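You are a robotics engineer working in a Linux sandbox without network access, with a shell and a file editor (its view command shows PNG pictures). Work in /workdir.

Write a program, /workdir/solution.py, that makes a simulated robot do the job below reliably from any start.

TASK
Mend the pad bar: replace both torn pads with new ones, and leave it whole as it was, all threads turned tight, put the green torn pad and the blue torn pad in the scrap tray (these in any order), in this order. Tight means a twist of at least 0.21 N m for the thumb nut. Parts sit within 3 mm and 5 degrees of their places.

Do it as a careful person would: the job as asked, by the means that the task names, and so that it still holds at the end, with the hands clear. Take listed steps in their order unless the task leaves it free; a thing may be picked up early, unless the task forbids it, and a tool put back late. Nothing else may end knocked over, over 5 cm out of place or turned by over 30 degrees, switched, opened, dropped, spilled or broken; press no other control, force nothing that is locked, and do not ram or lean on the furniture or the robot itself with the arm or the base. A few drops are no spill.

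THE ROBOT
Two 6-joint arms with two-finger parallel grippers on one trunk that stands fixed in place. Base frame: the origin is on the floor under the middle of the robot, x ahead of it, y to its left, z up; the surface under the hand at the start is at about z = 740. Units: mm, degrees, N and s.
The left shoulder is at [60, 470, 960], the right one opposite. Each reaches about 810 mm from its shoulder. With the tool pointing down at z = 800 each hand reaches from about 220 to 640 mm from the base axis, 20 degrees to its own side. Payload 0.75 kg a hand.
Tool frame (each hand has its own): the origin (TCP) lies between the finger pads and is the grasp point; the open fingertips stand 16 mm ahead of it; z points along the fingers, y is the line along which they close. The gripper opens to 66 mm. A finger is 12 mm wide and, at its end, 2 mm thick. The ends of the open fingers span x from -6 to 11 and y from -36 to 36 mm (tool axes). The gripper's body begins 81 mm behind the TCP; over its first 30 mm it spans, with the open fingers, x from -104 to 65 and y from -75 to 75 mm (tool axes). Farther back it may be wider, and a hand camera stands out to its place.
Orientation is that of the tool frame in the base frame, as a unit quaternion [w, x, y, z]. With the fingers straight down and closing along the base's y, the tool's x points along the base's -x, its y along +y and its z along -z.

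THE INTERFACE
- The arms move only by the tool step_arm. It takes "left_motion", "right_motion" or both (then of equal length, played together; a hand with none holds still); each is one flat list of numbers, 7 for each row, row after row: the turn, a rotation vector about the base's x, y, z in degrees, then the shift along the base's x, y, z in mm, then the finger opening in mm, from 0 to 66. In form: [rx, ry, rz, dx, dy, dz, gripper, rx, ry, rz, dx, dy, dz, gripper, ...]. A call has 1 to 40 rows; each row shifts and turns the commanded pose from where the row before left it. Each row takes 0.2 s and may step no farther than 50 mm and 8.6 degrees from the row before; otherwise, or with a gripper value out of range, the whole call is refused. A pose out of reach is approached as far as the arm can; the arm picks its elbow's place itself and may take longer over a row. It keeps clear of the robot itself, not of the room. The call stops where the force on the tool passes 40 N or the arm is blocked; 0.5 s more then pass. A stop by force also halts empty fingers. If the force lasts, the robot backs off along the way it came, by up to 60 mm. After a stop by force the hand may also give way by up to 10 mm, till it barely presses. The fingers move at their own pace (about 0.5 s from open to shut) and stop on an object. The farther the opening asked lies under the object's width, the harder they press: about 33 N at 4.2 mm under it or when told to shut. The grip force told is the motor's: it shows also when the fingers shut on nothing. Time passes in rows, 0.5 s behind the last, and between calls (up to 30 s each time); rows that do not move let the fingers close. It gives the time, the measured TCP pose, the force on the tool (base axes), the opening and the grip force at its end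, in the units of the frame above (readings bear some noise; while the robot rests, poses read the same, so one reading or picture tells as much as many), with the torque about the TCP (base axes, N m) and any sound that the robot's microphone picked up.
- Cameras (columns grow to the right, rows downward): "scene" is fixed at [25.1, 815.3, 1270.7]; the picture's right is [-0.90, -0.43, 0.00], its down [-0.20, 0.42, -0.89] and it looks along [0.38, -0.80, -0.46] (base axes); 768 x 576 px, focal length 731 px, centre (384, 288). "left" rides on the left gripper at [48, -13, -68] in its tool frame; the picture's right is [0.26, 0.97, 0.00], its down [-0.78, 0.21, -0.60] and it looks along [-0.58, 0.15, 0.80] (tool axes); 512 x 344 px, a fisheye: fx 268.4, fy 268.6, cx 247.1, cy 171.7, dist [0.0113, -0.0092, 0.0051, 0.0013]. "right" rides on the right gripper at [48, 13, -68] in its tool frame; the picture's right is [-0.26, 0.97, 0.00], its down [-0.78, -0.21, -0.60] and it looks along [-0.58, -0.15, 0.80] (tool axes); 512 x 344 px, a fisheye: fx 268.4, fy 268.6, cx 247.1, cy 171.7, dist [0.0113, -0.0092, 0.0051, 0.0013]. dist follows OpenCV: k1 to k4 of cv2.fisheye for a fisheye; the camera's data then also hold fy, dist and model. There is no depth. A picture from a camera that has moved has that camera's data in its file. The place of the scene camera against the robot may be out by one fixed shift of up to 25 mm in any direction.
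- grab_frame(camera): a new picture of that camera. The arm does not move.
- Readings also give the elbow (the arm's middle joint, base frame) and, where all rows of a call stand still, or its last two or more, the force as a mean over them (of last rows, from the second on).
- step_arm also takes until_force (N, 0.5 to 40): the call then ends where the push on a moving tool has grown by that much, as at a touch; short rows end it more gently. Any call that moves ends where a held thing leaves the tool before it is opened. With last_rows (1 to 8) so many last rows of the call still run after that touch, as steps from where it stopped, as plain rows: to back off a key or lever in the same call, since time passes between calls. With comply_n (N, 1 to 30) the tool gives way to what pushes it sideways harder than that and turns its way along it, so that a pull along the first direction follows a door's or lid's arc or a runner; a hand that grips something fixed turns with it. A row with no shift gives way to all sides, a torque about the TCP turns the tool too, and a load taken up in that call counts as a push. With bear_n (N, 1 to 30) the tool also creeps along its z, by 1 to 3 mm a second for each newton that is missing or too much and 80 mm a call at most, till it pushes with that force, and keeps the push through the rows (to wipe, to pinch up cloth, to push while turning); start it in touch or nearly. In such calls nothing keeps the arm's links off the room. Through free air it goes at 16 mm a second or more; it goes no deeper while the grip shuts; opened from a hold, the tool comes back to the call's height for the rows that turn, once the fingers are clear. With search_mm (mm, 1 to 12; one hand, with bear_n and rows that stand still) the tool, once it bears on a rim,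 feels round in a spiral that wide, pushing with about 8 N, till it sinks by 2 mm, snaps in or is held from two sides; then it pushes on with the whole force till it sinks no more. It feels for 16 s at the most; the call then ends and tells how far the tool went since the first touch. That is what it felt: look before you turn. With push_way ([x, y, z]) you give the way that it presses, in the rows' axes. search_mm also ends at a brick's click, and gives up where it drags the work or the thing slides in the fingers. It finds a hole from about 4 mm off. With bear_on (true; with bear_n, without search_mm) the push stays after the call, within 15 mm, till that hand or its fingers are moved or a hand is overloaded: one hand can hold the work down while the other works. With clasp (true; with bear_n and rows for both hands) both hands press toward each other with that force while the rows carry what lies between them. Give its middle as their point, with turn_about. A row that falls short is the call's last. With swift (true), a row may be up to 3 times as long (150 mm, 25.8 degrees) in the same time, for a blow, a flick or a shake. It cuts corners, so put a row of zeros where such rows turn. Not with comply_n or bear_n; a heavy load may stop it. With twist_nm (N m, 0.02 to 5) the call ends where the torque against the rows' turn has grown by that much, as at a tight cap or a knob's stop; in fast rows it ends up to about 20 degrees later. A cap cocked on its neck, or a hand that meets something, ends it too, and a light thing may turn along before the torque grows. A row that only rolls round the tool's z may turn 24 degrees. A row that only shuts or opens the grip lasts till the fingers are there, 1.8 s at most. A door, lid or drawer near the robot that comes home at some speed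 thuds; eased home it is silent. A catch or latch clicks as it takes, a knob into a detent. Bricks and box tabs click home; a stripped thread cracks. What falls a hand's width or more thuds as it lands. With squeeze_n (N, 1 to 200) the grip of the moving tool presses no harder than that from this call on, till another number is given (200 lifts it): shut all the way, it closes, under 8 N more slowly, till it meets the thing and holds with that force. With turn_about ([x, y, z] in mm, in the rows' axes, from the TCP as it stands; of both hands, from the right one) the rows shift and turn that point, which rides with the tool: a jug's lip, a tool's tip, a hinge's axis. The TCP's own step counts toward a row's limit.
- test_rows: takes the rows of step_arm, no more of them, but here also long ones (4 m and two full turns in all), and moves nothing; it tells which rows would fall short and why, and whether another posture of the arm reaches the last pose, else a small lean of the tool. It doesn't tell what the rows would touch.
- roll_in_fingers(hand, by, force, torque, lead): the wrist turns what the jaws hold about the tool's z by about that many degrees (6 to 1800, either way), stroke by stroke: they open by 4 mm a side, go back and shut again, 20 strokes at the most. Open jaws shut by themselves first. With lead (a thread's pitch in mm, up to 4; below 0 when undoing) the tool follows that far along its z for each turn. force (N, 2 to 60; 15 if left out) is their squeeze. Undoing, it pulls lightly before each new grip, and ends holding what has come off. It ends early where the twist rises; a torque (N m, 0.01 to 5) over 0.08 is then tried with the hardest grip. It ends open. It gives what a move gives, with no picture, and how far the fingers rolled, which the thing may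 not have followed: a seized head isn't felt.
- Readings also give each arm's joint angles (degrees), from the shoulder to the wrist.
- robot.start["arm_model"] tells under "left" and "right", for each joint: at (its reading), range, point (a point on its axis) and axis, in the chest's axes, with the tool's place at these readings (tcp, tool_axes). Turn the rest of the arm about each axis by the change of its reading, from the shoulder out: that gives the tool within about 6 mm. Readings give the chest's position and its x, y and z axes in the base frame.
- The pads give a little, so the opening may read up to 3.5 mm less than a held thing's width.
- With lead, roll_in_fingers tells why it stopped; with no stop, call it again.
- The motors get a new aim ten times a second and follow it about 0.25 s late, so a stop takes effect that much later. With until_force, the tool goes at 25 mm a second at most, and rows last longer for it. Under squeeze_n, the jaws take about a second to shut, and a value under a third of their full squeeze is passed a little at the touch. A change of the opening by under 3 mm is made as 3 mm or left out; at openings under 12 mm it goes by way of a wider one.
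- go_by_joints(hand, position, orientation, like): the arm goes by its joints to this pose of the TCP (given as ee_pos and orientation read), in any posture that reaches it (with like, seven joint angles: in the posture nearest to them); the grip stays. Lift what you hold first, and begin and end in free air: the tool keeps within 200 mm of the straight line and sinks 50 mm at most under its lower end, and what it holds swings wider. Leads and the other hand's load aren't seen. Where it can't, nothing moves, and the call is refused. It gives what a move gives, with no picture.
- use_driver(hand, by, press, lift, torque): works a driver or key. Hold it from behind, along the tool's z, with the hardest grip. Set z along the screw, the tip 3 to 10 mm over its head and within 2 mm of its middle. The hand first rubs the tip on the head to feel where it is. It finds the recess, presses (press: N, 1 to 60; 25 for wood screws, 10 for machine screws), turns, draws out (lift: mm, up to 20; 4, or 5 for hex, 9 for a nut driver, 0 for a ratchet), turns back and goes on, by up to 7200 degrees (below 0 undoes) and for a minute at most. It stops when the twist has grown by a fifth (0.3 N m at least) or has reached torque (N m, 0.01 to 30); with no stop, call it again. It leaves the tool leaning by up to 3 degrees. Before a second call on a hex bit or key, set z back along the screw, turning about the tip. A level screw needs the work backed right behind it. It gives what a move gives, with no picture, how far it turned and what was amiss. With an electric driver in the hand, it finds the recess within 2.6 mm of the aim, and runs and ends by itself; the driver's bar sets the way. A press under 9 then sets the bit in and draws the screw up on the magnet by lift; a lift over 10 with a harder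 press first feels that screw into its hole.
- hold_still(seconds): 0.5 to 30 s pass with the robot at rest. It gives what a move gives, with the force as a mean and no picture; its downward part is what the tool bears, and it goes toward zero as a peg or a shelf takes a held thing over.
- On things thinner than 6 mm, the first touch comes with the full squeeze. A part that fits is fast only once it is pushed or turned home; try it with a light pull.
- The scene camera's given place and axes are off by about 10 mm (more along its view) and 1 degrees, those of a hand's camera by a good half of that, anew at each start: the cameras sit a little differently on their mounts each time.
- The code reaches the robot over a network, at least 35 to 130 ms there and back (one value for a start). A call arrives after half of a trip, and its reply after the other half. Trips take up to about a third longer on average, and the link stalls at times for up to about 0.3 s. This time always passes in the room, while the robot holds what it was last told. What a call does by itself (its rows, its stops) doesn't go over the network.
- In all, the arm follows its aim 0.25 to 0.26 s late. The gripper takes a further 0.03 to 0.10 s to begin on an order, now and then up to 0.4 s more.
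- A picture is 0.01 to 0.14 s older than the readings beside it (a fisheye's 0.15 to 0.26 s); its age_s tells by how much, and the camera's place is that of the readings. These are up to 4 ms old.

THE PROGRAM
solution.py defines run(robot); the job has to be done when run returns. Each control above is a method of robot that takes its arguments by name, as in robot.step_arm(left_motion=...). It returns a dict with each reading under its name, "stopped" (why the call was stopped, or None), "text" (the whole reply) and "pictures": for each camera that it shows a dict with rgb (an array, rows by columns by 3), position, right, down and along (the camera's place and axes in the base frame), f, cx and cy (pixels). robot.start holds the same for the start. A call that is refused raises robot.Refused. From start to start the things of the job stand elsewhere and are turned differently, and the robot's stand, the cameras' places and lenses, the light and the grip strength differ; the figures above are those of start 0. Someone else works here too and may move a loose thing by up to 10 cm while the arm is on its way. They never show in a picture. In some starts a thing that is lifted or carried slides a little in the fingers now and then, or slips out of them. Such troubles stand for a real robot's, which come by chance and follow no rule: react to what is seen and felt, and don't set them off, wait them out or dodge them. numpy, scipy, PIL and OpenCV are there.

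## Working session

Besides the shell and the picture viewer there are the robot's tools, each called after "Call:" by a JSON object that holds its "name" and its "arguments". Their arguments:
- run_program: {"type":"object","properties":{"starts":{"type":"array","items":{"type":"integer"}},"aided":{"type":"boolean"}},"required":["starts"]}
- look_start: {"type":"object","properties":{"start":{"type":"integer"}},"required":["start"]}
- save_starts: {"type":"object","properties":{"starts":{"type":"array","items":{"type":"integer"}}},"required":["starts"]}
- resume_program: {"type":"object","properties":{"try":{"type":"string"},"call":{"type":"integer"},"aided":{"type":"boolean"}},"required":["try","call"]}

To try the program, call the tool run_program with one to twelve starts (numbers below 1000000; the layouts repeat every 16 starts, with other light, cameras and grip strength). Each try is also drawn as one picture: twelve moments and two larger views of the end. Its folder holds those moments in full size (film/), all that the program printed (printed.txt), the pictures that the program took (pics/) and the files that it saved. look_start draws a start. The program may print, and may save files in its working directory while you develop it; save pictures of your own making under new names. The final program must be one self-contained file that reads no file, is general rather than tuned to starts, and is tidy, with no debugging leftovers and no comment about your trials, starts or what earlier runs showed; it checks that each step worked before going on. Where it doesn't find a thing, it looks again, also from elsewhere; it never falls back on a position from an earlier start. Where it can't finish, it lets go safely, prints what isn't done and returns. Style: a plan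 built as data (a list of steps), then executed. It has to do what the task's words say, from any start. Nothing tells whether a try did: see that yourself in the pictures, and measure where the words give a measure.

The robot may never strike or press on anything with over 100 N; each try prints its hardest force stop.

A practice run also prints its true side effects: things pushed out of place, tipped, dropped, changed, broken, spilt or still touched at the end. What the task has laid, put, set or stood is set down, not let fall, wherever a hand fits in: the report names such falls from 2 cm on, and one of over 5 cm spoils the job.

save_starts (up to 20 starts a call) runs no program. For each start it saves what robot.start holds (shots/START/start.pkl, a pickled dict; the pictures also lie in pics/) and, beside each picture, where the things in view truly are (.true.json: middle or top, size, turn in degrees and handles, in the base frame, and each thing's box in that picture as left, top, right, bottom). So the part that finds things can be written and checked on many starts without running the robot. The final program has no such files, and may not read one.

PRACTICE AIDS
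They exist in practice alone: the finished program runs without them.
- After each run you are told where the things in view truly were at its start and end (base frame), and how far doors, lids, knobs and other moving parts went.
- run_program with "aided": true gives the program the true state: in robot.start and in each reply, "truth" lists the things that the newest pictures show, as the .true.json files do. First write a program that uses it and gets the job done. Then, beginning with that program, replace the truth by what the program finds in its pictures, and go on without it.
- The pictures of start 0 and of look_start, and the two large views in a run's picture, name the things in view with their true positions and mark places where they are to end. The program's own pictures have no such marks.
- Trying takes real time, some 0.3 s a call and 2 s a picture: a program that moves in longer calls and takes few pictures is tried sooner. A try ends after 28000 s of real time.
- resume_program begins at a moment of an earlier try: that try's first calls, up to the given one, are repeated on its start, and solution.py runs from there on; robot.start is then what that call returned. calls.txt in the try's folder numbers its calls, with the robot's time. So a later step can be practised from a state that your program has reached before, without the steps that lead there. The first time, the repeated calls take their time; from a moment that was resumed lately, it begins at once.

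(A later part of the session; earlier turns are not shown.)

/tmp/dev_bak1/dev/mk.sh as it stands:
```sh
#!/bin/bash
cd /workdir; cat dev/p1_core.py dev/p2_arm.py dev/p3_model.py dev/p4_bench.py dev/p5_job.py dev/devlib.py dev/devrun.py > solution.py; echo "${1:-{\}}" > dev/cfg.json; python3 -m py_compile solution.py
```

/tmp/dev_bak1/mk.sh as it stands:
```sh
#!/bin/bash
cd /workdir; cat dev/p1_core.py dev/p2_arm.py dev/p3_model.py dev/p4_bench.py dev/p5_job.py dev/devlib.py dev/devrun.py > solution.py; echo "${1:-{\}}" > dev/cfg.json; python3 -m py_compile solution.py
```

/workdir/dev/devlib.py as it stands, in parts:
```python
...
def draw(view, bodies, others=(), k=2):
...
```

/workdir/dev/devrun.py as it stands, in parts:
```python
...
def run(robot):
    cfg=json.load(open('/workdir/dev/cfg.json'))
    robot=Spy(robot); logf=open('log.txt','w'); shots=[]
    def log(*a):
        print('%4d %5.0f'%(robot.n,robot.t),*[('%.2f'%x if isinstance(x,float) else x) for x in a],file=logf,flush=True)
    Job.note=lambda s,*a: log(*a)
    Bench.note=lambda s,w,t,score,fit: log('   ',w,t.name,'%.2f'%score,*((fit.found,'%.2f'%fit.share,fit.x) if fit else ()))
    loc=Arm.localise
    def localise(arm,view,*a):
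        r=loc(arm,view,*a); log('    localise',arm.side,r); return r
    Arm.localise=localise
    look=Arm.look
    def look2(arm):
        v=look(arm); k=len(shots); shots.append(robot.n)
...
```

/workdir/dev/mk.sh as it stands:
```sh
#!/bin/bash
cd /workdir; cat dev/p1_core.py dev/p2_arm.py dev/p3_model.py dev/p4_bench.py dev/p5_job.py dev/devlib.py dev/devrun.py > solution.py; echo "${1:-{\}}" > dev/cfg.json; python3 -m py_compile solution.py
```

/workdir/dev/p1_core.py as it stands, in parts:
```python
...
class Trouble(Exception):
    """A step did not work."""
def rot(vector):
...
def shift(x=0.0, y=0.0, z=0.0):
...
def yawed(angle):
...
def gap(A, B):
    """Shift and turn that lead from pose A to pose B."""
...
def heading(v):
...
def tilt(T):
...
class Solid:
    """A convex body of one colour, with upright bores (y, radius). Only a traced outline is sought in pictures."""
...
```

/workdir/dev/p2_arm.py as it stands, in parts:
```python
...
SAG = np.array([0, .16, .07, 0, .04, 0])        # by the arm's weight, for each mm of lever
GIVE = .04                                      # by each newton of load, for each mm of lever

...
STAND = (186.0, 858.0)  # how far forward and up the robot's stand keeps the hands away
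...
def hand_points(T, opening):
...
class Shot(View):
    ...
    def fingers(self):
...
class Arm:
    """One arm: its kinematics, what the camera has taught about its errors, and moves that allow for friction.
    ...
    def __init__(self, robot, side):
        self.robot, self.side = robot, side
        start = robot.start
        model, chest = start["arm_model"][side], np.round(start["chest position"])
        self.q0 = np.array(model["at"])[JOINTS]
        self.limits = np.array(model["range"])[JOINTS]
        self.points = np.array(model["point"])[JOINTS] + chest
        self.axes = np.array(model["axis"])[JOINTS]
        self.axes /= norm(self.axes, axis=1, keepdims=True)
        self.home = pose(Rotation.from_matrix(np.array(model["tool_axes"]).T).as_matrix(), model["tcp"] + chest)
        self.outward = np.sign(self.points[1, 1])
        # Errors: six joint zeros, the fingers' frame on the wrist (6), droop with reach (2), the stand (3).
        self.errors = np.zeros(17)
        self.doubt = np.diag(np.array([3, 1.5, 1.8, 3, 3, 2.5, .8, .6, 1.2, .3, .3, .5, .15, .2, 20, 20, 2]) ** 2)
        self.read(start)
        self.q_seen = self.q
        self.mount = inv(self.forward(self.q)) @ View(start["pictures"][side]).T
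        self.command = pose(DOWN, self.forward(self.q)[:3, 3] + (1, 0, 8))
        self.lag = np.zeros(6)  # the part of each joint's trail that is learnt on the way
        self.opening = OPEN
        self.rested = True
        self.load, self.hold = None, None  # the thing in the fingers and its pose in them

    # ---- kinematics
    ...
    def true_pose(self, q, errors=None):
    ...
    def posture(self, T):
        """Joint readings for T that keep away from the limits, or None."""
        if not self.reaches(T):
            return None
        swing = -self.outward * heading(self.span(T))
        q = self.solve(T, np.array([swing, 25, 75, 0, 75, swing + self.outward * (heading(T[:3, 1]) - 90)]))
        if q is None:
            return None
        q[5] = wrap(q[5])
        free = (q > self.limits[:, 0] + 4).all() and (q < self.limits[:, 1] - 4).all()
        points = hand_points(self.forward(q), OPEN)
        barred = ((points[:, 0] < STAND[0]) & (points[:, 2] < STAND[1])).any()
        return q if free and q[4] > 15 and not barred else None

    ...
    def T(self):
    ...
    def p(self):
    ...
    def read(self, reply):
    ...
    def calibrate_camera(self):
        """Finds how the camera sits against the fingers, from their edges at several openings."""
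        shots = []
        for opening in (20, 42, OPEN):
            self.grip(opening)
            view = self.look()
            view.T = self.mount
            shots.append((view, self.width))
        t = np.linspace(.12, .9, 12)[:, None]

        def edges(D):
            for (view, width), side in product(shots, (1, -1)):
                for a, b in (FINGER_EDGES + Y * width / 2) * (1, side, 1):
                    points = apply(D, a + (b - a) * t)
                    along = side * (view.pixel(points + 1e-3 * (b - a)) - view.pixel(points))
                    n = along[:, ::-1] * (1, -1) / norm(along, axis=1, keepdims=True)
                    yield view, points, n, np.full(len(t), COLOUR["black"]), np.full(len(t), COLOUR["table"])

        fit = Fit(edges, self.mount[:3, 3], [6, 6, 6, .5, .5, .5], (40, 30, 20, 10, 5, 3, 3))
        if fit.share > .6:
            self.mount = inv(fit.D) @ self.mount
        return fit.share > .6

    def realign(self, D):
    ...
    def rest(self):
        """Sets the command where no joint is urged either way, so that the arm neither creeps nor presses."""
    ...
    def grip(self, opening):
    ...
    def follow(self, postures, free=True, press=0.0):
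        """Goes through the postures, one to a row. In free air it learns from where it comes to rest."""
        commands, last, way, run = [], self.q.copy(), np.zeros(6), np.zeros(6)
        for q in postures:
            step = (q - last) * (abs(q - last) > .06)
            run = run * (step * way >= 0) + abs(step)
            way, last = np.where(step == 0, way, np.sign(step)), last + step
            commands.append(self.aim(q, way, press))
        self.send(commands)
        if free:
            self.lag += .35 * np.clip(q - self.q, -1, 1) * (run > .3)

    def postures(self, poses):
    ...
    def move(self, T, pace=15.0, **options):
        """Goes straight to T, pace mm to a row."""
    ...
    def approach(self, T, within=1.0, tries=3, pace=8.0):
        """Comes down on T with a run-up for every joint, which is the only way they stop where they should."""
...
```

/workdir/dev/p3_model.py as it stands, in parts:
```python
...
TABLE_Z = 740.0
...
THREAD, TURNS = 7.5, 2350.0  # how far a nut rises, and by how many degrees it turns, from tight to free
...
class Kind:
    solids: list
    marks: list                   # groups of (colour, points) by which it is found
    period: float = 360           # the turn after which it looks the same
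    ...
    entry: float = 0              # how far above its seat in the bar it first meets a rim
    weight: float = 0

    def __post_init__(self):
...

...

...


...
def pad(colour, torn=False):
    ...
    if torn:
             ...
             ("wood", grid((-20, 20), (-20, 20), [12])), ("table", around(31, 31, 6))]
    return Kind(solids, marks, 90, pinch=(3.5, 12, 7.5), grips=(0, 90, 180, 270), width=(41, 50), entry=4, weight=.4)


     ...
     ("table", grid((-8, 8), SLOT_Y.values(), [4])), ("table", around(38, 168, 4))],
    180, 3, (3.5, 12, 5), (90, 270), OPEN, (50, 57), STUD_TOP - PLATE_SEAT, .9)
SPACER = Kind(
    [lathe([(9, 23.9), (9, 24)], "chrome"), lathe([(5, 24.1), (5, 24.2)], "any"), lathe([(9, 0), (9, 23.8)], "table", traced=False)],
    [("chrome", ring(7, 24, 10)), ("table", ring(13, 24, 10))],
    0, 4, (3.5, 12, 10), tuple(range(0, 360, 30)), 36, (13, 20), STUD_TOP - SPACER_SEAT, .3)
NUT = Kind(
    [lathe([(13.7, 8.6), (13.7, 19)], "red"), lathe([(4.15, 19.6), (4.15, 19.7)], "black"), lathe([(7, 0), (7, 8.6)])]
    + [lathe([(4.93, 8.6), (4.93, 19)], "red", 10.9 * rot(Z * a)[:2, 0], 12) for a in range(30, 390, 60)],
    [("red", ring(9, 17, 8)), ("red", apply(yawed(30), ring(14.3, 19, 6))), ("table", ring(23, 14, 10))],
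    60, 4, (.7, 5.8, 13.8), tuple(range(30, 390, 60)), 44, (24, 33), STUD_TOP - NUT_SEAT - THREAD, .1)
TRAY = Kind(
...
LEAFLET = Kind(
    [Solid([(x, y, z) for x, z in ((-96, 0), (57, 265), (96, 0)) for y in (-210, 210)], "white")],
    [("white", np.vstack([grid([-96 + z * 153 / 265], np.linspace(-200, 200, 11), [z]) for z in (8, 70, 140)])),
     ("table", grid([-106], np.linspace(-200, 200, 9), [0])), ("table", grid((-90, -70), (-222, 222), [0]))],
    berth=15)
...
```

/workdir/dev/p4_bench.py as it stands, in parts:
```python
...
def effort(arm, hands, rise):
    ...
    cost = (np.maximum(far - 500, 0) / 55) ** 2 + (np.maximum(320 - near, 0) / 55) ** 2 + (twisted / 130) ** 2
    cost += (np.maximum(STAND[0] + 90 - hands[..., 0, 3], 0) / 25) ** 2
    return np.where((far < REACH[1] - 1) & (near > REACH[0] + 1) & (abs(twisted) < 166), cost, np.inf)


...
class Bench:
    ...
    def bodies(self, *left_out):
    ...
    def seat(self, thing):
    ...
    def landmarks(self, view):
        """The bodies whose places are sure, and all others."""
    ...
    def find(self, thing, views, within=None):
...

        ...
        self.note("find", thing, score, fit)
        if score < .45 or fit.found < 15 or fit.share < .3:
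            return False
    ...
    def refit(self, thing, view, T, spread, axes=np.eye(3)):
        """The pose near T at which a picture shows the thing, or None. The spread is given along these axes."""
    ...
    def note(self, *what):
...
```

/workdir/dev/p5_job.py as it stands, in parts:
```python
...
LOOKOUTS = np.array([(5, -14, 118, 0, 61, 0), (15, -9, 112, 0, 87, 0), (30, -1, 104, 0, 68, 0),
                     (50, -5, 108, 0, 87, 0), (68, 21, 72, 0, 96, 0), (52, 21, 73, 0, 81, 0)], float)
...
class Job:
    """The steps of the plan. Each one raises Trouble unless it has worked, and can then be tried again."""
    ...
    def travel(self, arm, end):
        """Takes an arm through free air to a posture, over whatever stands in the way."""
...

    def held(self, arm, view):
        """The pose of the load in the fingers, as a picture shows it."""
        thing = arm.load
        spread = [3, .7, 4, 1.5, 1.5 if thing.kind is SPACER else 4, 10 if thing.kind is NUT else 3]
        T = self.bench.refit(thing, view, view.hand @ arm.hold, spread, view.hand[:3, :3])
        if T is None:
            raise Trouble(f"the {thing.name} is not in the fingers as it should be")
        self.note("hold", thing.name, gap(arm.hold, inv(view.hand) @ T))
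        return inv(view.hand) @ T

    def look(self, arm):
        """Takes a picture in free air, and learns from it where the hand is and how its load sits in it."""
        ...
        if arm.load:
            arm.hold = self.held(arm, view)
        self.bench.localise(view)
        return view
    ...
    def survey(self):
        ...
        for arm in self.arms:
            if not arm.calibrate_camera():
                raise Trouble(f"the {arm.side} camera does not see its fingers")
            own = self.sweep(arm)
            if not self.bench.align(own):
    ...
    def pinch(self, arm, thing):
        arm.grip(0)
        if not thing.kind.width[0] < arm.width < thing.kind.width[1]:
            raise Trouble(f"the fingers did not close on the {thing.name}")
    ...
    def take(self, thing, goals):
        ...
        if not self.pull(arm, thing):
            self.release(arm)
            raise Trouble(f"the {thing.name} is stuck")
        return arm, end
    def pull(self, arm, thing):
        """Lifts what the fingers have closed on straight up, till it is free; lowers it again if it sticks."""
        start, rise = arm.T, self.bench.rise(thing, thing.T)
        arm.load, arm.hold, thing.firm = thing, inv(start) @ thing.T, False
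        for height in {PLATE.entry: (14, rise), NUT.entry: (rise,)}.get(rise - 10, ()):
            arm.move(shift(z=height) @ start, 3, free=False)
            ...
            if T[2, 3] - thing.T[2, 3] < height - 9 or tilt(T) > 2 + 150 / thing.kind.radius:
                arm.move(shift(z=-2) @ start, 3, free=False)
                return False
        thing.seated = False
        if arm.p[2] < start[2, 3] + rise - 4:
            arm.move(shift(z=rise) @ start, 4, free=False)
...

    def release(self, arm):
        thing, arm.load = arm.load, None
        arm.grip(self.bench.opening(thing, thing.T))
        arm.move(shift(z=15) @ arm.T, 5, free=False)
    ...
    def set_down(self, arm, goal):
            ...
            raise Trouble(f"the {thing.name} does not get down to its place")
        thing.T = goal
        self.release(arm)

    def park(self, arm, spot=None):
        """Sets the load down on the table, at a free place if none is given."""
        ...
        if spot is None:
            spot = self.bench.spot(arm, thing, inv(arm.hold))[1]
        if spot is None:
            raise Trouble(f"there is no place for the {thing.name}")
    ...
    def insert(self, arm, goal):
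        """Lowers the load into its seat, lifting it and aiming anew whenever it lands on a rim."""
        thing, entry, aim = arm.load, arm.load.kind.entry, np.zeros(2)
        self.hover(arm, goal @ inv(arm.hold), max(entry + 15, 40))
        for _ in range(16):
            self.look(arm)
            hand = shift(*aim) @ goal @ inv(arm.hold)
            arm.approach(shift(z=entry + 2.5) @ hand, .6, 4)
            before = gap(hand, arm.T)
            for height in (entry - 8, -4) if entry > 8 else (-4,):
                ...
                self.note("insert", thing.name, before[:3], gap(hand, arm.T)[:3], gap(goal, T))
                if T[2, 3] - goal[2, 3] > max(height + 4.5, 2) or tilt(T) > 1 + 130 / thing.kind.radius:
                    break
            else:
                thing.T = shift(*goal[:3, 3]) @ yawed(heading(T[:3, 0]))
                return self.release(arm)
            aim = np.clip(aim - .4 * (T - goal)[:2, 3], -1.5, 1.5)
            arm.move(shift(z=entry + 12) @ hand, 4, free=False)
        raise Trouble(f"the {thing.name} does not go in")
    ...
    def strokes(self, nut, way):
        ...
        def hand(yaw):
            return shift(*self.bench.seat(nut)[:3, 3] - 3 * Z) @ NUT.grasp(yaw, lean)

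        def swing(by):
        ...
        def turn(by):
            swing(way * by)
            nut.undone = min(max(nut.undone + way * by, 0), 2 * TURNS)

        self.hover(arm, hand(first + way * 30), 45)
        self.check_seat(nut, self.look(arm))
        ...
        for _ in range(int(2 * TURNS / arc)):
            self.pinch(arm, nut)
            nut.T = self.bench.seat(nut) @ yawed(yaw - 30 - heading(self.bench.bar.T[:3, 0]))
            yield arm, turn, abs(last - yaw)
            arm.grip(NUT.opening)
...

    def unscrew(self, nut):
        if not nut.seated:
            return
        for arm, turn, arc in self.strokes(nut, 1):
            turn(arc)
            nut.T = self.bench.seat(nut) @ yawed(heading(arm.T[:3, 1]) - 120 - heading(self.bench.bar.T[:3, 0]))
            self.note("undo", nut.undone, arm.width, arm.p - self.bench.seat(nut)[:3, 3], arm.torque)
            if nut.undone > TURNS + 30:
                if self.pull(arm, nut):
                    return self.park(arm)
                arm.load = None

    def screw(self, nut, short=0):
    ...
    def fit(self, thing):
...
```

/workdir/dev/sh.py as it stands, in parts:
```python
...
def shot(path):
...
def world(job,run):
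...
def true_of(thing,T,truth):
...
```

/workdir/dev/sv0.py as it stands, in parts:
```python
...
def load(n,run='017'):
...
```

Call:
{"name": "resume_program", "arguments": {"try": "036_start58", "call": 640, "aided": true}}

```text
start 58: the program ran to its end; ended at 1127 s after 30 calls; force stops 0; side effects: pb spacer is still touched; pb spacer does not stay where it was left; picture: runs/037_start58/film.png
truly, at the start (base frame, mm): silicone pad middle [448.0, -95.0, 763.0], turned 129.0 degrees; silicone pad middle [535.0, 182.0, 783.0], turned -90.0 degrees; silicone pad middle [535.0, 118.0, 783.0], turned -90.0 degrees; silicone pad middle [470.0, -235.0, 763.0], turned -51.0 degrees; clamp plate middle [535.0, 150.0, 776.0], turned -90.0 degrees; steel spacer middle [535.0, 292.0, 792.0], turned -90.0 degrees; steel spacer middle [535.0, 8.0, 792.0], turned -90.0 degrees; thumb nut middle [535.0, 292.0, 813.0], turned -90.0 degrees; thumb nut middle [535.0, 8.0, 813.0], turned -90.0 degrees; torn pad middle [535.0, 246.0, 783.0], turned -90.0 degrees; torn pad middle [535.0, 54.0, 783.0], turned -90.0 degrees; scrap tray top [610.0, -175.0, 744.0], turned -90.0 degrees; scrap tray middle [610.0, -175.0, 755.0], turned -90.0 degrees
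truly, at the end (base frame, mm): silicone pad middle [535.0, 246.0, 783.0], turned 90.0 degrees; silicone pad middle [535.0, 182.0, 783.0], turned -90.0 degrees; silicone pad middle [535.0, 118.0, 783.0], turned -90.0 degrees; silicone pad middle [536.0, 54.0, 783.0], turned 0.0 degrees; clamp plate middle [535.0, 151.0, 776.0], turned -90.0 degrees; steel spacer middle [536.0, 292.0, 792.0], turned -122.0 degrees; steel spacer middle [533.0, 12.0, 838.0], turned -92.0 degrees; thumb nut middle [611.0, 22.0, 749.0], turned 82.0 degrees; torn pad middle [618.0, 359.0, 763.0], turned -60.0 degrees; scrap tray middle [610.0, -175.0, 755.0], turned -90.0 degrees; pad bar leaflet middle [832.0, 147.0, 873.0], turned -92.0 degrees
```

```bash
cd /workdir; cat runs/037_start58/log.txt | cut -c1-420
```

```text
 642  1074 FREE [-0.04  1.08 -1.27  1.29  0.89 -1.56] [-0.06  0.46 -0.5   1.61  0.44 -1.72] [ -9.04   3.51 -19.74]
 644  1077 FREE [-0.04  0.92 -0.67  1.79  0.51 -1.66] [-0.05  0.67 -1.    1.51  0.73 -1.62] [ -6.64   1.26 -13.34]
 646  1081 FREE [-0.03  0.88 -0.99  1.79  0.77 -1.56] [-0.06  0.4  -0.8   1.71  0.36 -1.62] [ -7.05   1.97 -15.73]
 648  1085 FREE [-0.02  1.01 -1.14  1.59  0.7  -1.36] [-0.04  0.74 -1.5   1.51  0.74 -1.62] [ -8.14   2.76 -15.94]
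 650  1089 FREE [-0.03  0.86 -0.87  1.19  0.59 -1.36] [-0.07  0.79 -0.9   1.91  0.45 -2.02] [ -6.35   1.87 -11.83]
 650  1089 t: 1088.8
left_ee_pos: [530.2, 9.0, 845.9]
left_orientation: [0.242, 0.486, 0.834, -0.103]
left_forc ['t: 1088.8', "left joints allow a turn about the tool's z of: [150.0, -190.0]"]
 654  1097 TOUCH [-0.    0.78 -0.21  1.49  0.33 -1.78] [-0.05  0.6  -0.18  1.89  0.08 -1.86] [-0.09  0.22 -0.1   1.53 -0.15 -1.62] [ -6.76   0.46 -13.83]
 658  1104 TOUCH [-0.05  1.04 -0.71  1.38  0.5  -1.58] [-0.1   0.82 -0.87  1.8   0.71 -1.66] [-0.12  0.64 -0.87  1.72  0.66 -2.02] [ -8.83  -1.38 -12.93]
 662  1112 TOUCH [-0.08  0.78 -0.13  1.59  0.21 -1.68] [-0.07  1.01 -0.98  1.9   0.58 -1.76] [-0.11  0.57 -1.    2.22  0.43 -2.22] [ -9.12   0.5  -15.24]
 666  1120 TOUCH [-0.08  0.65  0.1   1.69  0.11 -1.68] [-0.14  0.74 -0.64  1.99  0.53 -1.86] [-0.16  0.32 -0.67  1.51  0.07 -1.52] [-10.73  -1.17 -16.23]
 670  1127 TOUCH [-0.08  0.71 -0.06  1.29  0.16 -1.38] [-0.25  0.81 -0.89  1.89  0.56 -1.66] [-0.2   0.6  -0.83  1.93  0.53 -2.02] [ -9.42  -1.5  -13.43]
 670  1127 ['t: 1122.1', "left joints allow a turn about the tool's z of: [150.0, -200.0]"]
```

```bash
cd /workdir; cat > dev/x7.py <<'E'
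arm=job.arms[0]; thing=arm.load; arm.rested=True
goal=shift(*job.bench.seat(thing)[:3,3])@yawed(heading((arm.T@arm.hold)[:3,0])); hand=goal@inv(arm.hold)
arm.lag+=np.array([0,.7,-.8,1.6,.5,-1.7])
fo=Arm.follow
def follow(s,postures,free=True,press=0.):
    q0=s.q.copy(); fo(s,postures,False,press); log('  f',len(postures),'run',postures[-1]-postures[max(-5,-len(postures))],'miss',postures[-1]-s.q, [l for l in robot.last['text'].split('\n') if not l.startswith(('left','right_','chest','t:'))])
Arm.follow=follow
for k in range(4):
    arm.move(shift(z=55)@hand,4); arm.rest(); arm.approach(shift(z=44)@hand,.01,4)
E
dev/mk.sh '{"resume":"036_start58/shot0640","exec":"/workdir/dev/x7.py"}'
```

```text
(no output)
```

Call:
{"name": "resume_program", "arguments": {"try": "036_start58", "call": 640, "aided": true}}

```text
start 58: the program ran to its end; ended at 1110 s after 24 calls; force stops 0; side effects: pb spacer is still touched; pb spacer does not stay where it was left; picture: runs/038_start58/film.png
truly, at the start (base frame, mm): silicone pad middle [448.0, -95.0, 763.0], turned 129.0 degrees; silicone pad middle [535.0, 182.0, 783.0], turned -90.0 degrees; silicone pad middle [535.0, 118.0, 783.0], turned -90.0 degrees; silicone pad middle [470.0, -235.0, 763.0], turned -51.0 degrees; clamp plate middle [535.0, 150.0, 776.0], turned -90.0 degrees; steel spacer middle [535.0, 292.0, 792.0], turned -90.0 degrees; steel spacer middle [535.0, 8.0, 792.0], turned -90.0 degrees; thumb nut middle [535.0, 292.0, 813.0], turned -90.0 degrees; thumb nut middle [535.0, 8.0, 813.0], turned -90.0 degrees; torn pad middle [535.0, 246.0, 783.0], turned -90.0 degrees; torn pad middle [535.0, 54.0, 783.0], turned -90.0 degrees; scrap tray top [610.0, -175.0,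 744.0], turned -90.0 degrees; scrap tray middle [610.0, -175.0, 755.0], turned -90.0 degrees
truly, at the end (base frame, mm): silicone pad middle [535.0, 246.0, 783.0], turned 90.0 degrees; silicone pad middle [535.0, 182.0, 783.0], turned -90.0 degrees; silicone pad middle [535.0, 118.0, 783.0], turned -90.0 degrees; silicone pad middle [536.0, 54.0, 783.0], turned 0.0 degrees; clamp plate middle [535.0, 151.0, 776.0], turned -90.0 degrees; steel spacer middle [536.0, 292.0, 792.0], turned -122.0 degrees; steel spacer middle [531.0, 10.0, 832.0], turned -93.0 degrees; thumb nut middle [611.0, 22.0, 749.0], turned 82.0 degrees; torn pad middle [618.0, 359.0, 763.0], turned -60.0 degrees; scrap tray middle [610.0, -175.0, 755.0], turned -90.0 degrees; pad bar leaflet middle [832.0, 147.0, 873.0], turned -92.0 degrees
```

```bash
cd /workdir; cat runs/038_start58/log.txt | cut -c1-220
```

```text
 641  1071   f 3 run [ 0.23  0.18 -0.7   0.94  0.73  0.15] miss [ 0.02  0.17 -0.56 -0.49  0.38  0.11] []
 643  1074   f 6 run [ 0.4   0.46  0.4   0.4  -0.74 -0.4 ] miss [ 0.11 -0.36  0.45 -0.34 -0.28  0.53] []
 644  1076   f 6 run [ 0.4   0.46  0.4   0.4  -0.74 -0.4 ] miss [-0.02 -0.17  0.07 -0.05  0.13  0.33] []
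 645  1078   f 6 run [ 0.4   0.46  0.4   0.4  -0.74 -0.4 ] miss [-0.09 -0.42  0.26 -0.04 -0.25  0.23] []
 646  1080   f 7 run [ 0.4   0.46  0.4   0.4  -0.74 -0.4 ] miss [ 0.06 -0.31  0.33 -0.25 -0.18  0.03] []
 647  1081   f 4 run [ 0.05 -0.85 -0.2  -0.45  0.9   0.38] miss [ 0.05  0.16  0.02 -0.   -0.24  0.11] []
 649  1084   f 6 run [ 0.4   0.46  0.4   0.4  -0.74 -0.4 ] miss [ 0.11 -0.09 -0.44 -0.64  0.23  0.63] []
 650  1086   f 7 run [ 0.4   0.46  0.4   0.4  -0.74 -0.4 ] miss [-0.04  0.02 -0.17  0.05  0.    0.03] []
 651  1088   f 6 run [ 0.4   0.46  0.4   0.4  -0.74 -0.4 ] miss [-0.14 -0.07 -0.39  0.15  0.39 -0.07] []
 652  1090   f 7 run [ 0.4   0.46  0.4   0.4  -0.74 -0.4 ] miss [-0.11 -0.28  0.16  0.25  0.03 -0.17] []
 653  1091   f 4 run [-0.08 -0.82 -0.33 -0.07  1.06  0.24] miss [-0.06 -0.22  0.38  0.19 -0.4   0.01] []
 655  1094   f 6 run [ 0.4   0.46  0.4   0.4  -0.74 -0.4 ] miss [ 0.06  0.04 -0.45 -0.25  0.41  0.13] []
 656  1096   f 6 run [ 0.4   0.46  0.4   0.4  -0.74 -0.4 ] miss [ 0.02 -0.02 -0.56 -0.14  0.23  0.23] []
 657  1098   f 7 run [ 0.4   0.46  0.4   0.4  -0.74 -0.4 ] miss [-0.09 -0.49  0.37 -0.14 -0.06  0.33] []
 658  1100   f 7 run [ 0.4   0.46  0.4   0.4  -0.74 -0.4 ] miss [-0.13 -0.44  0.42  0.35 -0.18 -0.27] []
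 659  1101   f 4 run [-0.09 -0.94 -0.14 -0.    0.9   0.16] miss [-0.09 -0.2   0.36  0.11 -0.32  0.21] []
 661  1104   f 6 run [ 0.4   0.46  0.4   0.4  -0.74 -0.4 ] miss [-0.2  -0.4   0.17  0.65 -0.06 -0.27] []
 662  1106   f 7 run [ 0.4   0.46  0.4   0.4  -0.74 -0.4 ] miss [-0.08 -0.16 -0.27  0.06  0.23  0.13] []
 663  1108   f 7 run [ 0.4   0.46  0.4   0.4  -0.74 -0.4 ] miss [-0.15 -0.32 -0.01  0.35  0.19 -0.47] []
 664  1110   f 7 run [ 0.4   0.46  0.4   0.4  -0.74 -0.4 ] miss [-0.04  0.12 -0.93  0.05  0.53 -0.07] []
```

```bash
cd /workdir; cat > dev/x7.py <<'E'
arm=job.arms[0]; thing=arm.load; arm.rested=True
goal=shift(*job.bench.seat(thing)[:3,3])@yawed(heading((arm.T@arm.hold)[:3,0]))
fo=Arm.follow
def follow(s,postures,free=True,press=0.):
    q0=s.q.copy(); fo(s,postures,free,press); log('  f',int(free),len(postures),'miss',(postures[-1]-s.q)[[1,2,4]],'lag',s.lag[[1,2,4]],'z',s.p[2],s.force)
    if robot.n>700: raise SystemExit
Arm.follow=follow
try: job.insert(arm,goal)
except SystemExit: pass
E
dev/mk.sh '{"resume":"036_start58/shot0640","exec":"/workdir/dev/x7.py"}'
```

```text
(no output)
```

Call:
{"name": "resume_program", "arguments": {"try": "036_start58", "call": 640, "aided": true}}

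```text
start 58: the program ran to its end; ended at 1149 s after 62 calls; force stops 0; side effects: pb spacer is still touched; picture: runs/039_start58/film.png
truly, at the start (base frame, mm): silicone pad middle [448.0, -95.0, 763.0], turned 129.0 degrees; silicone pad middle [535.0, 182.0, 783.0], turned -90.0 degrees; silicone pad middle [535.0, 118.0, 783.0], turned -90.0 degrees; silicone pad middle [470.0, -235.0, 763.0], turned -51.0 degrees; clamp plate middle [535.0, 150.0, 776.0], turned -90.0 degrees; steel spacer middle [535.0, 292.0, 792.0], turned -90.0 degrees; steel spacer middle [535.0, 8.0, 792.0], turned -90.0 degrees; thumb nut middle [535.0, 292.0, 813.0], turned -90.0 degrees; thumb nut middle [535.0, 8.0, 813.0], turned -90.0 degrees; torn pad middle [535.0, 246.0, 783.0], turned -90.0 degrees; torn pad middle [535.0, 54.0, 783.0], turned -90.0 degrees; scrap tray top [610.0, -175.0, 744.0], turned -90.0 degrees; scrap tray middle [610.0, -175.0, 755.0], turned -90.0 degrees
truly, at the end (base frame, mm): silicone pad middle [535.0, 246.0, 783.0], turned 90.0 degrees; silicone pad middle [535.0, 182.0, 783.0], turned -90.0 degrees; silicone pad middle [535.0, 118.0, 783.0], turned -90.0 degrees; silicone pad middle [536.0, 54.0, 783.0], turned 0.0 degrees; clamp plate middle [535.0, 151.0, 776.0], turned -90.0 degrees; steel spacer middle [536.0, 292.0, 792.0], turned -122.0 degrees; steel spacer middle [527.0, 12.0, 829.0], turned -94.0 degrees; thumb nut middle [611.0, 22.0, 749.0], turned 82.0 degrees; torn pad middle [618.0, 359.0, 763.0], turned -60.0 degrees; scrap tray middle [610.0, -175.0, 755.0], turned -90.0 degrees; pad bar leaflet middle [832.0, 147.0, 873.0], turned -92.0 degrees
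```

```bash
cd /workdir; grep -e ' f ' -e localise -e flex runs/039_start58/log.txt | cut -c1-130 | head -52
```

```text
 641  1072   f 1 5 miss [ 0.62 -1.73  1.25] lag [ 0.44 -1.    0.69] z 850.49 [ 3.8 -4.   1.3]
 643  1072     localise left 0.86
 644  1074   f 1 6 miss [ 0.22 -0.48  0.3 ] lag [ 0.52 -1.17  0.8 ] z 840.62 [ 2.  -1.7  3.3]
 645  1076   f 1 6 miss [ 0.23 -0.59  0.49] lag [ 0.6  -1.38  0.97] z 840.45 [ 3.3 -1.4  3.7]
 646  1078   f 1 6 miss [ 0.14 -0.39  0.29] lag [ 0.64 -1.51  1.07] z 840.65 [-1.3  1.3  2.8]
 647  1080   f 1 6 miss [-0.16  0.18 -0.34] lag [ 0.59 -1.45  0.95] z 839.92 [-3.9  3.4  1. ]
 648  1082   f 0 5 miss [ 0.51  0.21 -0.07] lag [ 0.59 -1.45  0.95] z 837.90 [ 2.8 -2.9  5.1]
 650  1083     flex bar 0.00 78 0.87 [-0.51  0.34 -0.03 -0.6  -0.77 -0.62]
 651  1084   f 0 4 miss [ 0.67 -0.85  0.85] lag [ 0.59 -1.45  0.95] z 854.29 [ 1.6 -2.  -6.1]
 653  1085     localise left 0.30
 654  1087   f 1 6 miss [ 0.15 -0.3   0.27] lag [ 0.64 -1.55  1.05] z 840.96 [ 2.1 -1.5  3.5]
 655  1089   f 1 6 miss [ 0.29 -0.39  0.3 ] lag [ 0.74 -1.69  1.15] z 842.27 [ 2.2 -1.2  2.2]
 656  1091   f 1 6 miss [-0.08  0.03 -0.09] lag [ 0.71 -1.68  1.12] z 840.39 [ 3.3 -2.5  2.5]
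 657  1093   f 1 6 miss [-0.29  0.62 -0.39] lag [ 0.61 -1.46  0.98] z 841.42 [ 1.9 -0.3  3.3]
 658  1095   f 0 6 miss [0.35 0.07 0.38] lag [ 0.61 -1.46  0.98] z 835.85 [ 4.3 -3.   3.6]
 660  1096     flex bar 0.00 88 0.91 [-0.41  0.1   0.15 -0.44 -0.79 -0.52]
 661  1097   f 0 4 miss [ 0.27 -0.1   0.03] lag [ 0.61 -1.46  0.98] z 853.15 [ 1.6 -0.5 -6. ]
 663  1098     localise left 0.22
 664  1100   f 1 6 miss [-0.11  0.33 -0.28] lag [ 0.57 -1.34  0.89] z 841.94 [-0.9  1.3  2.9]
 665  1102   f 1 6 miss [ 0.25 -0.15 -0.08] lag [ 0.66 -1.4   0.86] z 842.95 [ 1.6 -1.6  3.6]
 666  1104   f 1 6 miss [-0.03 -0.12  0.17] lag [ 0.65 -1.44  0.91] z 840.40 [ 1.1 -0.2  3.4]
 667  1105   f 0 5 miss [ 0.57  0.05 -0.03] lag [ 0.65 -1.44  0.91] z 838.03 [-9.7  8.3  6.9]
 669  1106     flex bar 0.00 85 0.88 [-1.28  0.5   0.11 -0.29 -0.84 -0.49]
 670  1108   f 0 4 miss [ 0.64 -0.53  0.58] lag [ 0.65 -1.44  0.91] z 855.73 [ 4.1 -4.1 -6.4]
 672  1109     localise left 0.18
 673  1111   f 1 7 miss [-0.05 -0.09  0.05] lag [ 0.63 -1.47  0.93] z 840.24 [0.9 0.7 2.9]
 674  1113   f 1 6 miss [-0.17 -0.05 -0.42] lag [ 0.57 -1.49  0.78] z 838.60 [-6.7  5.3  3.4]
 675  1115   f 1 7 miss [ 0.18 -0.19  0.03] lag [ 0.63 -1.56  0.8 ] z 842.26 [-5.3  5.1  2.1]
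 676  1117   f 1 6 miss [ 0.04 -0.28  0.06] lag [ 0.64 -1.65  0.82] z 840.18 [-1.9  2.6  3.3]
 677  1119   f 0 5 miss [ 0.36  0.65 -0.59] lag [ 0.64 -1.65  0.82] z 838.30 [-11.8  11.9   8. ]
 679  1120     flex bar 0.00 86 0.85 [-0.72  0.47 -0.16 -0.33 -0.74 -0.75]
 680  1121   f 0 4 miss [ 0.36 -0.05  0.02] lag [ 0.64 -1.65  0.82] z 854.61 [ 0.8  0.  -5.7]
 682  1122     localise left 0.10
 683  1125   f 1 7 miss [-0.15  0.1   0.12] lag [ 0.59 -1.62  0.86] z 840.82 [-3.7  5.   1.4]
 684  1126   f 1 6 miss [-0.04  0.28 -0.3 ] lag [ 0.58 -1.52  0.75] z 842.52 [-1.5  2.2  3.4]
 685  1128   f 1 6 miss [ 0.   -0.03 -0.02] lag [ 0.58 -1.53  0.75] z 841.54 [ 2.1 -1.9  2.8]
 686  1130   f 0 6 miss [ 0.46  0.26 -0.13] lag [ 0.58 -1.53  0.75] z 838.23 [-4.8  3.4  6.3]
 688  1131     flex bar 0.00 89 0.89 [-0.15  0.33 -0.54 -0.55 -0.58 -0.75]
 689  1133   f 0 4 miss [ 0.26  0.59 -0.44] lag [ 0.58 -1.53  0.75] z 857.43 [-0.6  0.9 -4.5]
 691  1134     localise left 0.14
 692  1136   f 1 7 miss [ 0.09  0.16 -0.12] lag [ 0.61 -1.48  0.7 ] z 843.79 [ 0.2 -1.2  4.1]
 693  1138   f 1 6 miss [-0.09  0.45 -0.44] lag [ 0.58 -1.32  0.55] z 843.32 [ 2.  -0.9  3.2]
 694  1140   f 1 6 miss [-0.3  -0.04  0.07] lag [ 0.48 -1.33  0.57] z 838.54 [-6.2  5.8  1.2]
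 695  1142   f 1 7 miss [ 0.09 -0.17  0.15] lag [ 0.51 -1.39  0.63] z 842.14 [0.4 0.4 3. ]
 696  1143   f 0 6 miss [ 0.59 -0.08  0.11] lag [ 0.51 -1.39  0.63] z 837.87 [-7.   7.2  6.9]
 698  1144     flex bar 0.00 90 0.90 [-0.3   0.24 -0.82 -0.5  -0.59 -0.68]
 699  1146   f 0 4 miss [ 0.58 -0.57  0.5 ] lag [ 0.51 -1.39  0.63] z 855.11 [ 2.3 -0.9 -6.2]
 701  1147     localise left 0.09
 702  1149   f 1 6 miss [ 0.01 -0.32 -0.1 ] lag [ 0.51 -1.5   0.59] z 839.80 [-8.7  8.3  1.6]
```

```bash
cd /workdir; cat > /tmp/d.py <<'E'
exec(open('/workdir/dev/sh.py').read())
run='/workdir/runs/036_start58'; ims=[]
for n in (637,640,650,666,700,753,771):
    job,a,v,tr=shot(run+'/shot%04d.pkl'%n)
    if n==637: W=world(job,run); e0=a.errors.copy()
    t=a.load; T=a.T@a.hold
    print(n,'hold',a.hold[:3,3],'dhand',gap(a.true_pose(a.q,e0),a.T),'err',true_of(t,W@T,tr)[0])
    if n in (640,771):
        firm,oth=job.bench.landmarks(v); ims.append(draw(v,firm+t.bodies(T)+[(Solid(s.points,'any'),TT) for s,TT in job.bench.bar.bodies()[-2:]],v.fingers(),3)[:600,450:1200])
print(W, job.things['plate'].T[:3,3], job.bench.bar.T[:3,3])
cv2.imwrite('/tmp/m.png',np.hstack(ims))
E
python3 /tmp/d.py
```

```text
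637 hold [11.95  0.81 20.05] dhand [0. 0. 0. 0. 0. 0.] err [ 0.93  1.38 -0.79]
640 hold [10.02  0.6  20.43] dhand [ 0.24 -0.05  0.32  0.02 -0.05 -0.05] err [ 2.85 -1.36  0.21]
650 hold [ 9.6   0.53 21.  ] dhand [-0.08 -1.01  0.94 -0.1  -0.11 -0.07] err [ 2.65 -2.11 -0.41]
666 hold [ 8.88  0.52 21.88] dhand [-0.04 -0.71  0.33 -0.01 -0.07 -0.1 ] err [ 3.72 -3.24 -0.48]
700 hold [ 7.97  0.77 23.  ] dhand [ 0.12 -0.72  0.27  0.02 -0.1  -0.16] err [ 4.18 -3.45 -1.92]
753 hold [ 6.85  1.21 24.6 ] dhand [ 0.09 -0.76  0.43  0.05 -0.11 -0.24] err [ 4.92 -4.8  -2.81]
771 hold [ 6.84  1.3  24.7 ] dhand [ 0.12 -0.56  0.2   0.1  -0.09 -0.25] err [ 5.5  -5.15 -3.07]
[[  0.99  -0.1    0.    -2.59]
 [  0.1    0.99   0.   -73.42]
 [  0.     0.     1.     0.  ]
 [  0.     0.     0.     1.  ]] [557.01 166.72 772.  ] [558. 166. 740.]
```

View /tmp/m.png

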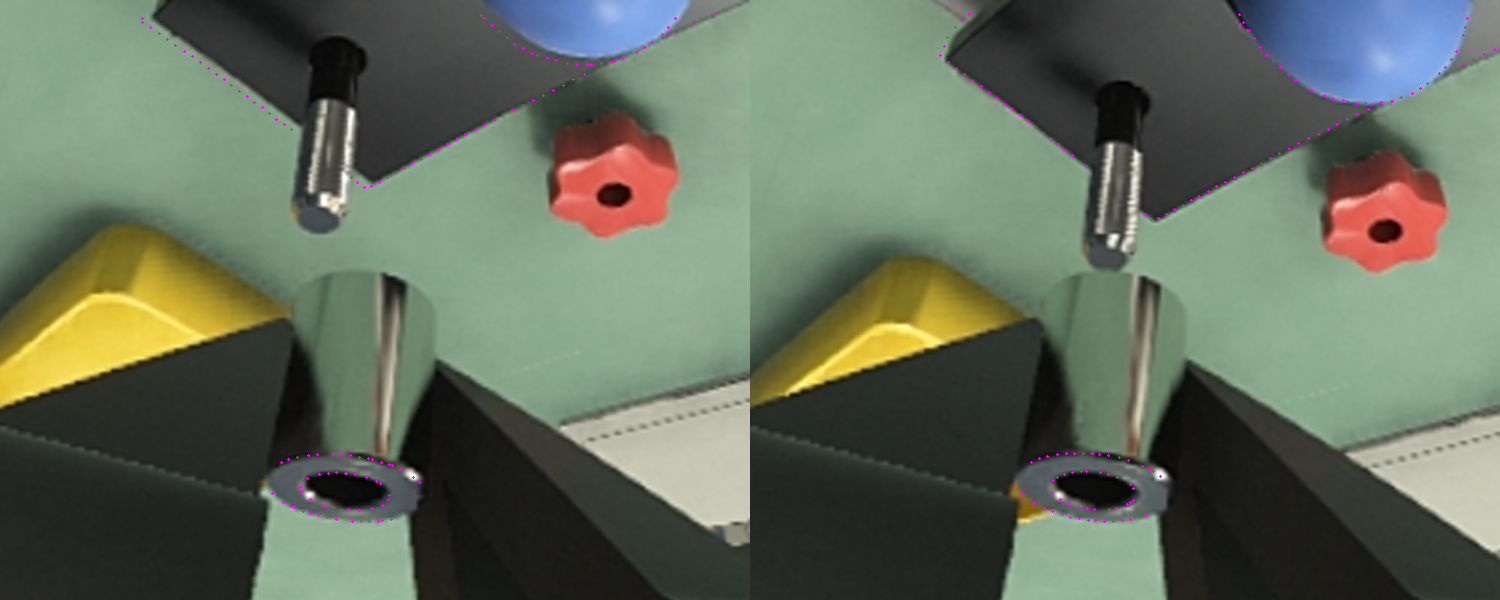

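```bash
cd /workdir; cat > /tmp/e.py <<'E'
def edit(p,*pairs):
    p='/workdir/dev/'+p; s=open(p).read()
    for a,b in zip(pairs[::2],pairs[1::2]):
        assert s.count(a)==1,(s.count(a),a)
        s=s.replace(a,b)
    open(p,'w').write(s)
def block(p,a,b,new):
    p='/workdir/dev/'+p; s=open(p).read(); i=s.index(a); j=s.index(b,i) if b else len(s)
    open(p,'w').write(s[:i]+new+s[j:])
E
cp /tmp/e.py dev/e.py; python3 - <<'E'
exec(open('/workdir/dev/e.py').read())
edit('p2_arm.py',
"""GIVE = .04  ""","""UNSURE = np.array([.4, 1.2, 2, .5, 1.4, .5])    # at most, by what is learnt on the way
GIVE = .04  """,
"""            self.lag += .35 * np.clip(q - self.q, -1, 1) * (run > .3)
""","""            self.lag = np.clip(self.lag + .35 * np.clip(q - self.q, -1, 1) * (run > .3), -UNSURE, UNSURE)
""",
"""        self.load, self.hold = None, None  # the thing in the fingers and its pose in them
""","""        self.load = None                # the thing in the fingers
        self.hold = self.caught = None  # its pose in them: as last seen, and as it was gripped or has slid to
""",
"q[4] > 15","q[4] > 18")
edit('p3_model.py',
"""    weight: float = 0
""","""    play: float = 0               # how far off it may be there and still go in
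    weight: float = 0
""",
"entry=4, weight=.4","entry=4, play=.7, weight=.4","PLATE_SEAT, .9)","PLATE_SEAT, 1.2, .9)","SPACER_SEAT, .3)","SPACER_SEAT, 2, .3)","THREAD, .1)","THREAD, 1.3, .1)")
edit('p4_bench.py',
"""    cost += (np.maximum(STAND[0] + 90 - hands[..., 0, 3], 0) / 25) ** 2
""","""    elbow = np.arccos(np.minimum(norm(spans, axis=-1) / 610, 1)) - np.arctan2(spans[..., 2], near)
    forearm = spans * (1, 1, 0) * (np.cos(elbow) / near)[..., None] - Z * np.sin(elbow)[..., None]
    wrist = np.degrees(np.arccos(np.clip((forearm * hands[..., :3, 2]).sum(-1), -1, 1)))
    cost += (np.maximum(42 - wrist, 0) / 10) ** 2 + (np.maximum(STAND[0] + 90 - hands[..., 0, 3], 0) / 25) ** 2
""",
"if score < .45 or fit.found < 15 or fit.share < .3:","if score < .45 or fit.found < 15 or fit.share < (.1 if kind is LEAFLET else .3):")
edit('p5_job.py',
"""        spread = [3, .7, 4, 1.5, 1.5 if thing.kind is SPACER else 4, 10 if thing.kind is NUT else 3]
        T = self.bench.refit(thing, view, view.hand @ arm.hold, spread, view.hand[:3, :3])
        if T is None:
            raise Trouble(f"the {thing.name} is not in the fingers as it should be")
        self.note("hold", thing.name, gap(arm.hold, inv(view.hand) @ T))
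        return inv(view.hand) @ T
""","""        spread = [.8, .6, 3, 1.5, 1.5 if thing.kind is SPACER else 4, 10 if thing.kind is NUT else 3]
        T = self.bench.refit(thing, view, view.hand @ arm.caught, spread, yawed(heading(view.hand[:3, 1]) - 90)[:3, :3])
        if T is None:
            raise Trouble(f"the {thing.name} is not in the fingers as it should be")
        arm.hold = inv(view.hand) @ T
        self.note("hold", thing.name, gap(arm.caught, arm.hold))
        if abs(gap(arm.caught, arm.hold)).max() > 3:
            arm.caught = arm.hold
""",
'''    def held(self, arm, view):
        """The pose of the load in the fingers, as a picture shows it."""''','''    def check_hold(self, arm, view):
        """Measures how the load sits in the fingers."""''',
"""            arm.hold = self.held(arm, view)
        self.bench.localise""","""            self.check_hold(arm, view)
        self.bench.localise""",
"""        arm.hold = self.held(arm, view)
        return self.bench.flex""","""        self.check_hold(arm, view)
        return self.bench.flex""",
"""            if not arm.calibrate_camera():
                raise Trouble(f"the {arm.side} camera does not see its fingers")
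""","""            for posture in LOOKOUTS[[2, 1, 3, 4]]:
                self.travel(arm, posture)
                if arm.calibrate_camera():
                    break
            else:
                raise Trouble(f"the {arm.side} camera does not see its fingers")
""",
"""        arm.grip(0)
        if not""","""        arm.hold = arm.caught = inv(arm.T) @ thing.T
        arm.grip(0)
        if not""",
"""        arm.load, arm.hold, thing.firm = thing, inv(start) @ thing.T, False
""","""        arm.load, thing.firm = thing, False
""",
"""                arm.move(shift(z=-2) @ start, 3, free=False)
                return False
""","""                arm.move(shift(z=-2) @ start, 3, free=False)
                arm.load = None
                return False
""",
"""            self.release(arm)
            raise Trouble(f"the {thing.name} is stuck")""","""            raise Trouble(f"the {thing.name} is stuck")""",
"""    def release(self, arm):
        thing, arm.load = arm.load, None
""","""    def release(self, arm, thing):
        arm.load = None
""",
"""        thing.T = goal
        self.release(arm)
""","""        thing.T = goal
        self.release(arm, thing)
""",
"""            spot = self.bench.spot(arm, thing, inv(arm.hold))[1]
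""","""            proud = max(1 - hand_points(inv(arm.hold), arm.width)[:, 2].min(), 0)
            spot = self.bench.spot(arm, thing, shift(z=proud) @ inv(arm.hold))[1]
""",
"""        thing, entry, aim = arm.load, arm.load.kind.entry, np.zeros(2)
""","""        thing, entry, drift = arm.load, arm.load.kind.entry, np.zeros(3)
""",
"""        for _ in range(16):
            self.look(arm)
            hand = shift(*aim) @ goal @ inv(arm.hold)
            arm.approach(shift(z=entry + 2.5) @ hand, .6, 4)
""","""        for attempt in range(12):
            self.look(arm)
            aim = shift(*rot(Z * 137.5 * attempt) @ X * thing.kind.play * np.sqrt(attempt) / 2) @ goal
            hand = shift(*-drift) @ aim @ inv(arm.hold)
            arm.approach(shift(z=entry + 3.5) @ hand, .7, 4)
""",
"""                if T[2, 3] - goal[2, 3] > max(height + 4.5, 2) or tilt(T) > 1 + 130 / thing.kind.radius:
""","""                off = (T - goal)[:3, 3]
                if off[2] > max(height + 4.5, 2) or norm(off[:2]) > 4 or tilt(T) > 1 + 130 / thing.kind.radius:
""",
"""                return self.release(arm)
            aim = np.clip(aim - .4 * (T - goal)[:2, 3], -1.5, 1.5)
""","""                return self.release(arm, thing)
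            drift[:2] = np.clip(drift + .3 * (T - aim)[:3, 3], -1.5, 1.5)[:2]
""",
"[:3, 3] - 3 * Z) @ NUT","[:3, 3] - Z) @ NUT",
"""            swing(way * by)
            nut.undone = min(max(nut.undone + way * by, 0), 2 * TURNS)
""","""            swing(way * by)
            nut.undone = max(nut.undone + way * by, 0)
            nut.T = shift(*self.bench.seat(nut)[:3, 3]) @ yawed(yaw - 30)
""",
"""            self.pinch(arm, nut)
            nut.T = self.bench.seat(nut) @ yawed(yaw - 30 - heading(self.bench.bar.T[:3, 0]))
""","""            nut.T = shift(*self.bench.seat(nut)[:3, 3]) @ yawed(yaw - 30)
            self.pinch(arm, nut)
""",
"""            nut.T = self.bench.seat(nut) @ yawed(heading(arm.T[:3, 1]) - 120 - heading(self.bench.bar.T[:3, 0]))
            self.note("undo\"""","""            self.note("undo\"""",
"""            if nut.undone > TURNS + 30:
                if self.pull(arm, nut):
                    return self.park(arm)
                arm.load = None
""","""            if nut.undone > TURNS - 120 and self.pull(arm, nut):
                return self.park(arm)
""",
"""        nut.T = self.bench.seat(nut) @ yawed(heading(arm.T[:3, 1]) - 120 - heading(self.bench.bar.T[:3, 0]))
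        arm.load = nut
        self.release(arm)
""","""        self.release(arm, nut)
""",
"""    def unscrew(self, nut):
        if not nut.seated:
""","""    def unscrew(self, nut):
        if nut.T[2, 3] < TABLE_Z + 10:
""")
edit('p2_arm.py',"""        if fit.share > .6:
            self.mount = inv(fit.D) @ self.mount
        return fit.share > .6
""","""        self.note("camera", fit.share, fit.x)
        if fit.share > .7:
            self.mount = inv(fit.D) @ self.mount
        return fit.share > .7
""")
edit('devrun.py',"    Job.note=lambda","    Arm.note=Job.note=lambda")
E
dev/mk.sh; cd dev; python3 pl0.py 10,6 1
```

```text
10 16s right nut arc60 l lean+25 span588>448 (420,140) | right spacer: l lean+25 span577>418 (420,215) | torn blue pad: l lean+20 span588>360 (420,380) | new green pad: r lean+0 span543>515 (285,-10) + l lean+0 span533>527 (535,246) | new blue pad: r lean+0 span476>498 (330,-55) + l lean+20 span523>588 (535,54) | right spacer: l lean+25 span418>577 (535,8) | right nut: l lean+25 span448>577 (535,8) | torn green pad: l lean+0 span384>506 (285,20) + r lean+8 span515>584 (599,-219) | torn blue pad: l lean+0 span374>491 (285,35) + r lean+14 span509>579 (599,-153)
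6 13s new green pad: r lean+32 span384>461 (270,-70) + l lean+0 span582>357 (335,246) | torn green pad: l lean-8 span343>559 (270,-70) + r lean+0 span455>387 (362,-232) | torn blue pad: r lean+20 span586>323 (310,-278)
```

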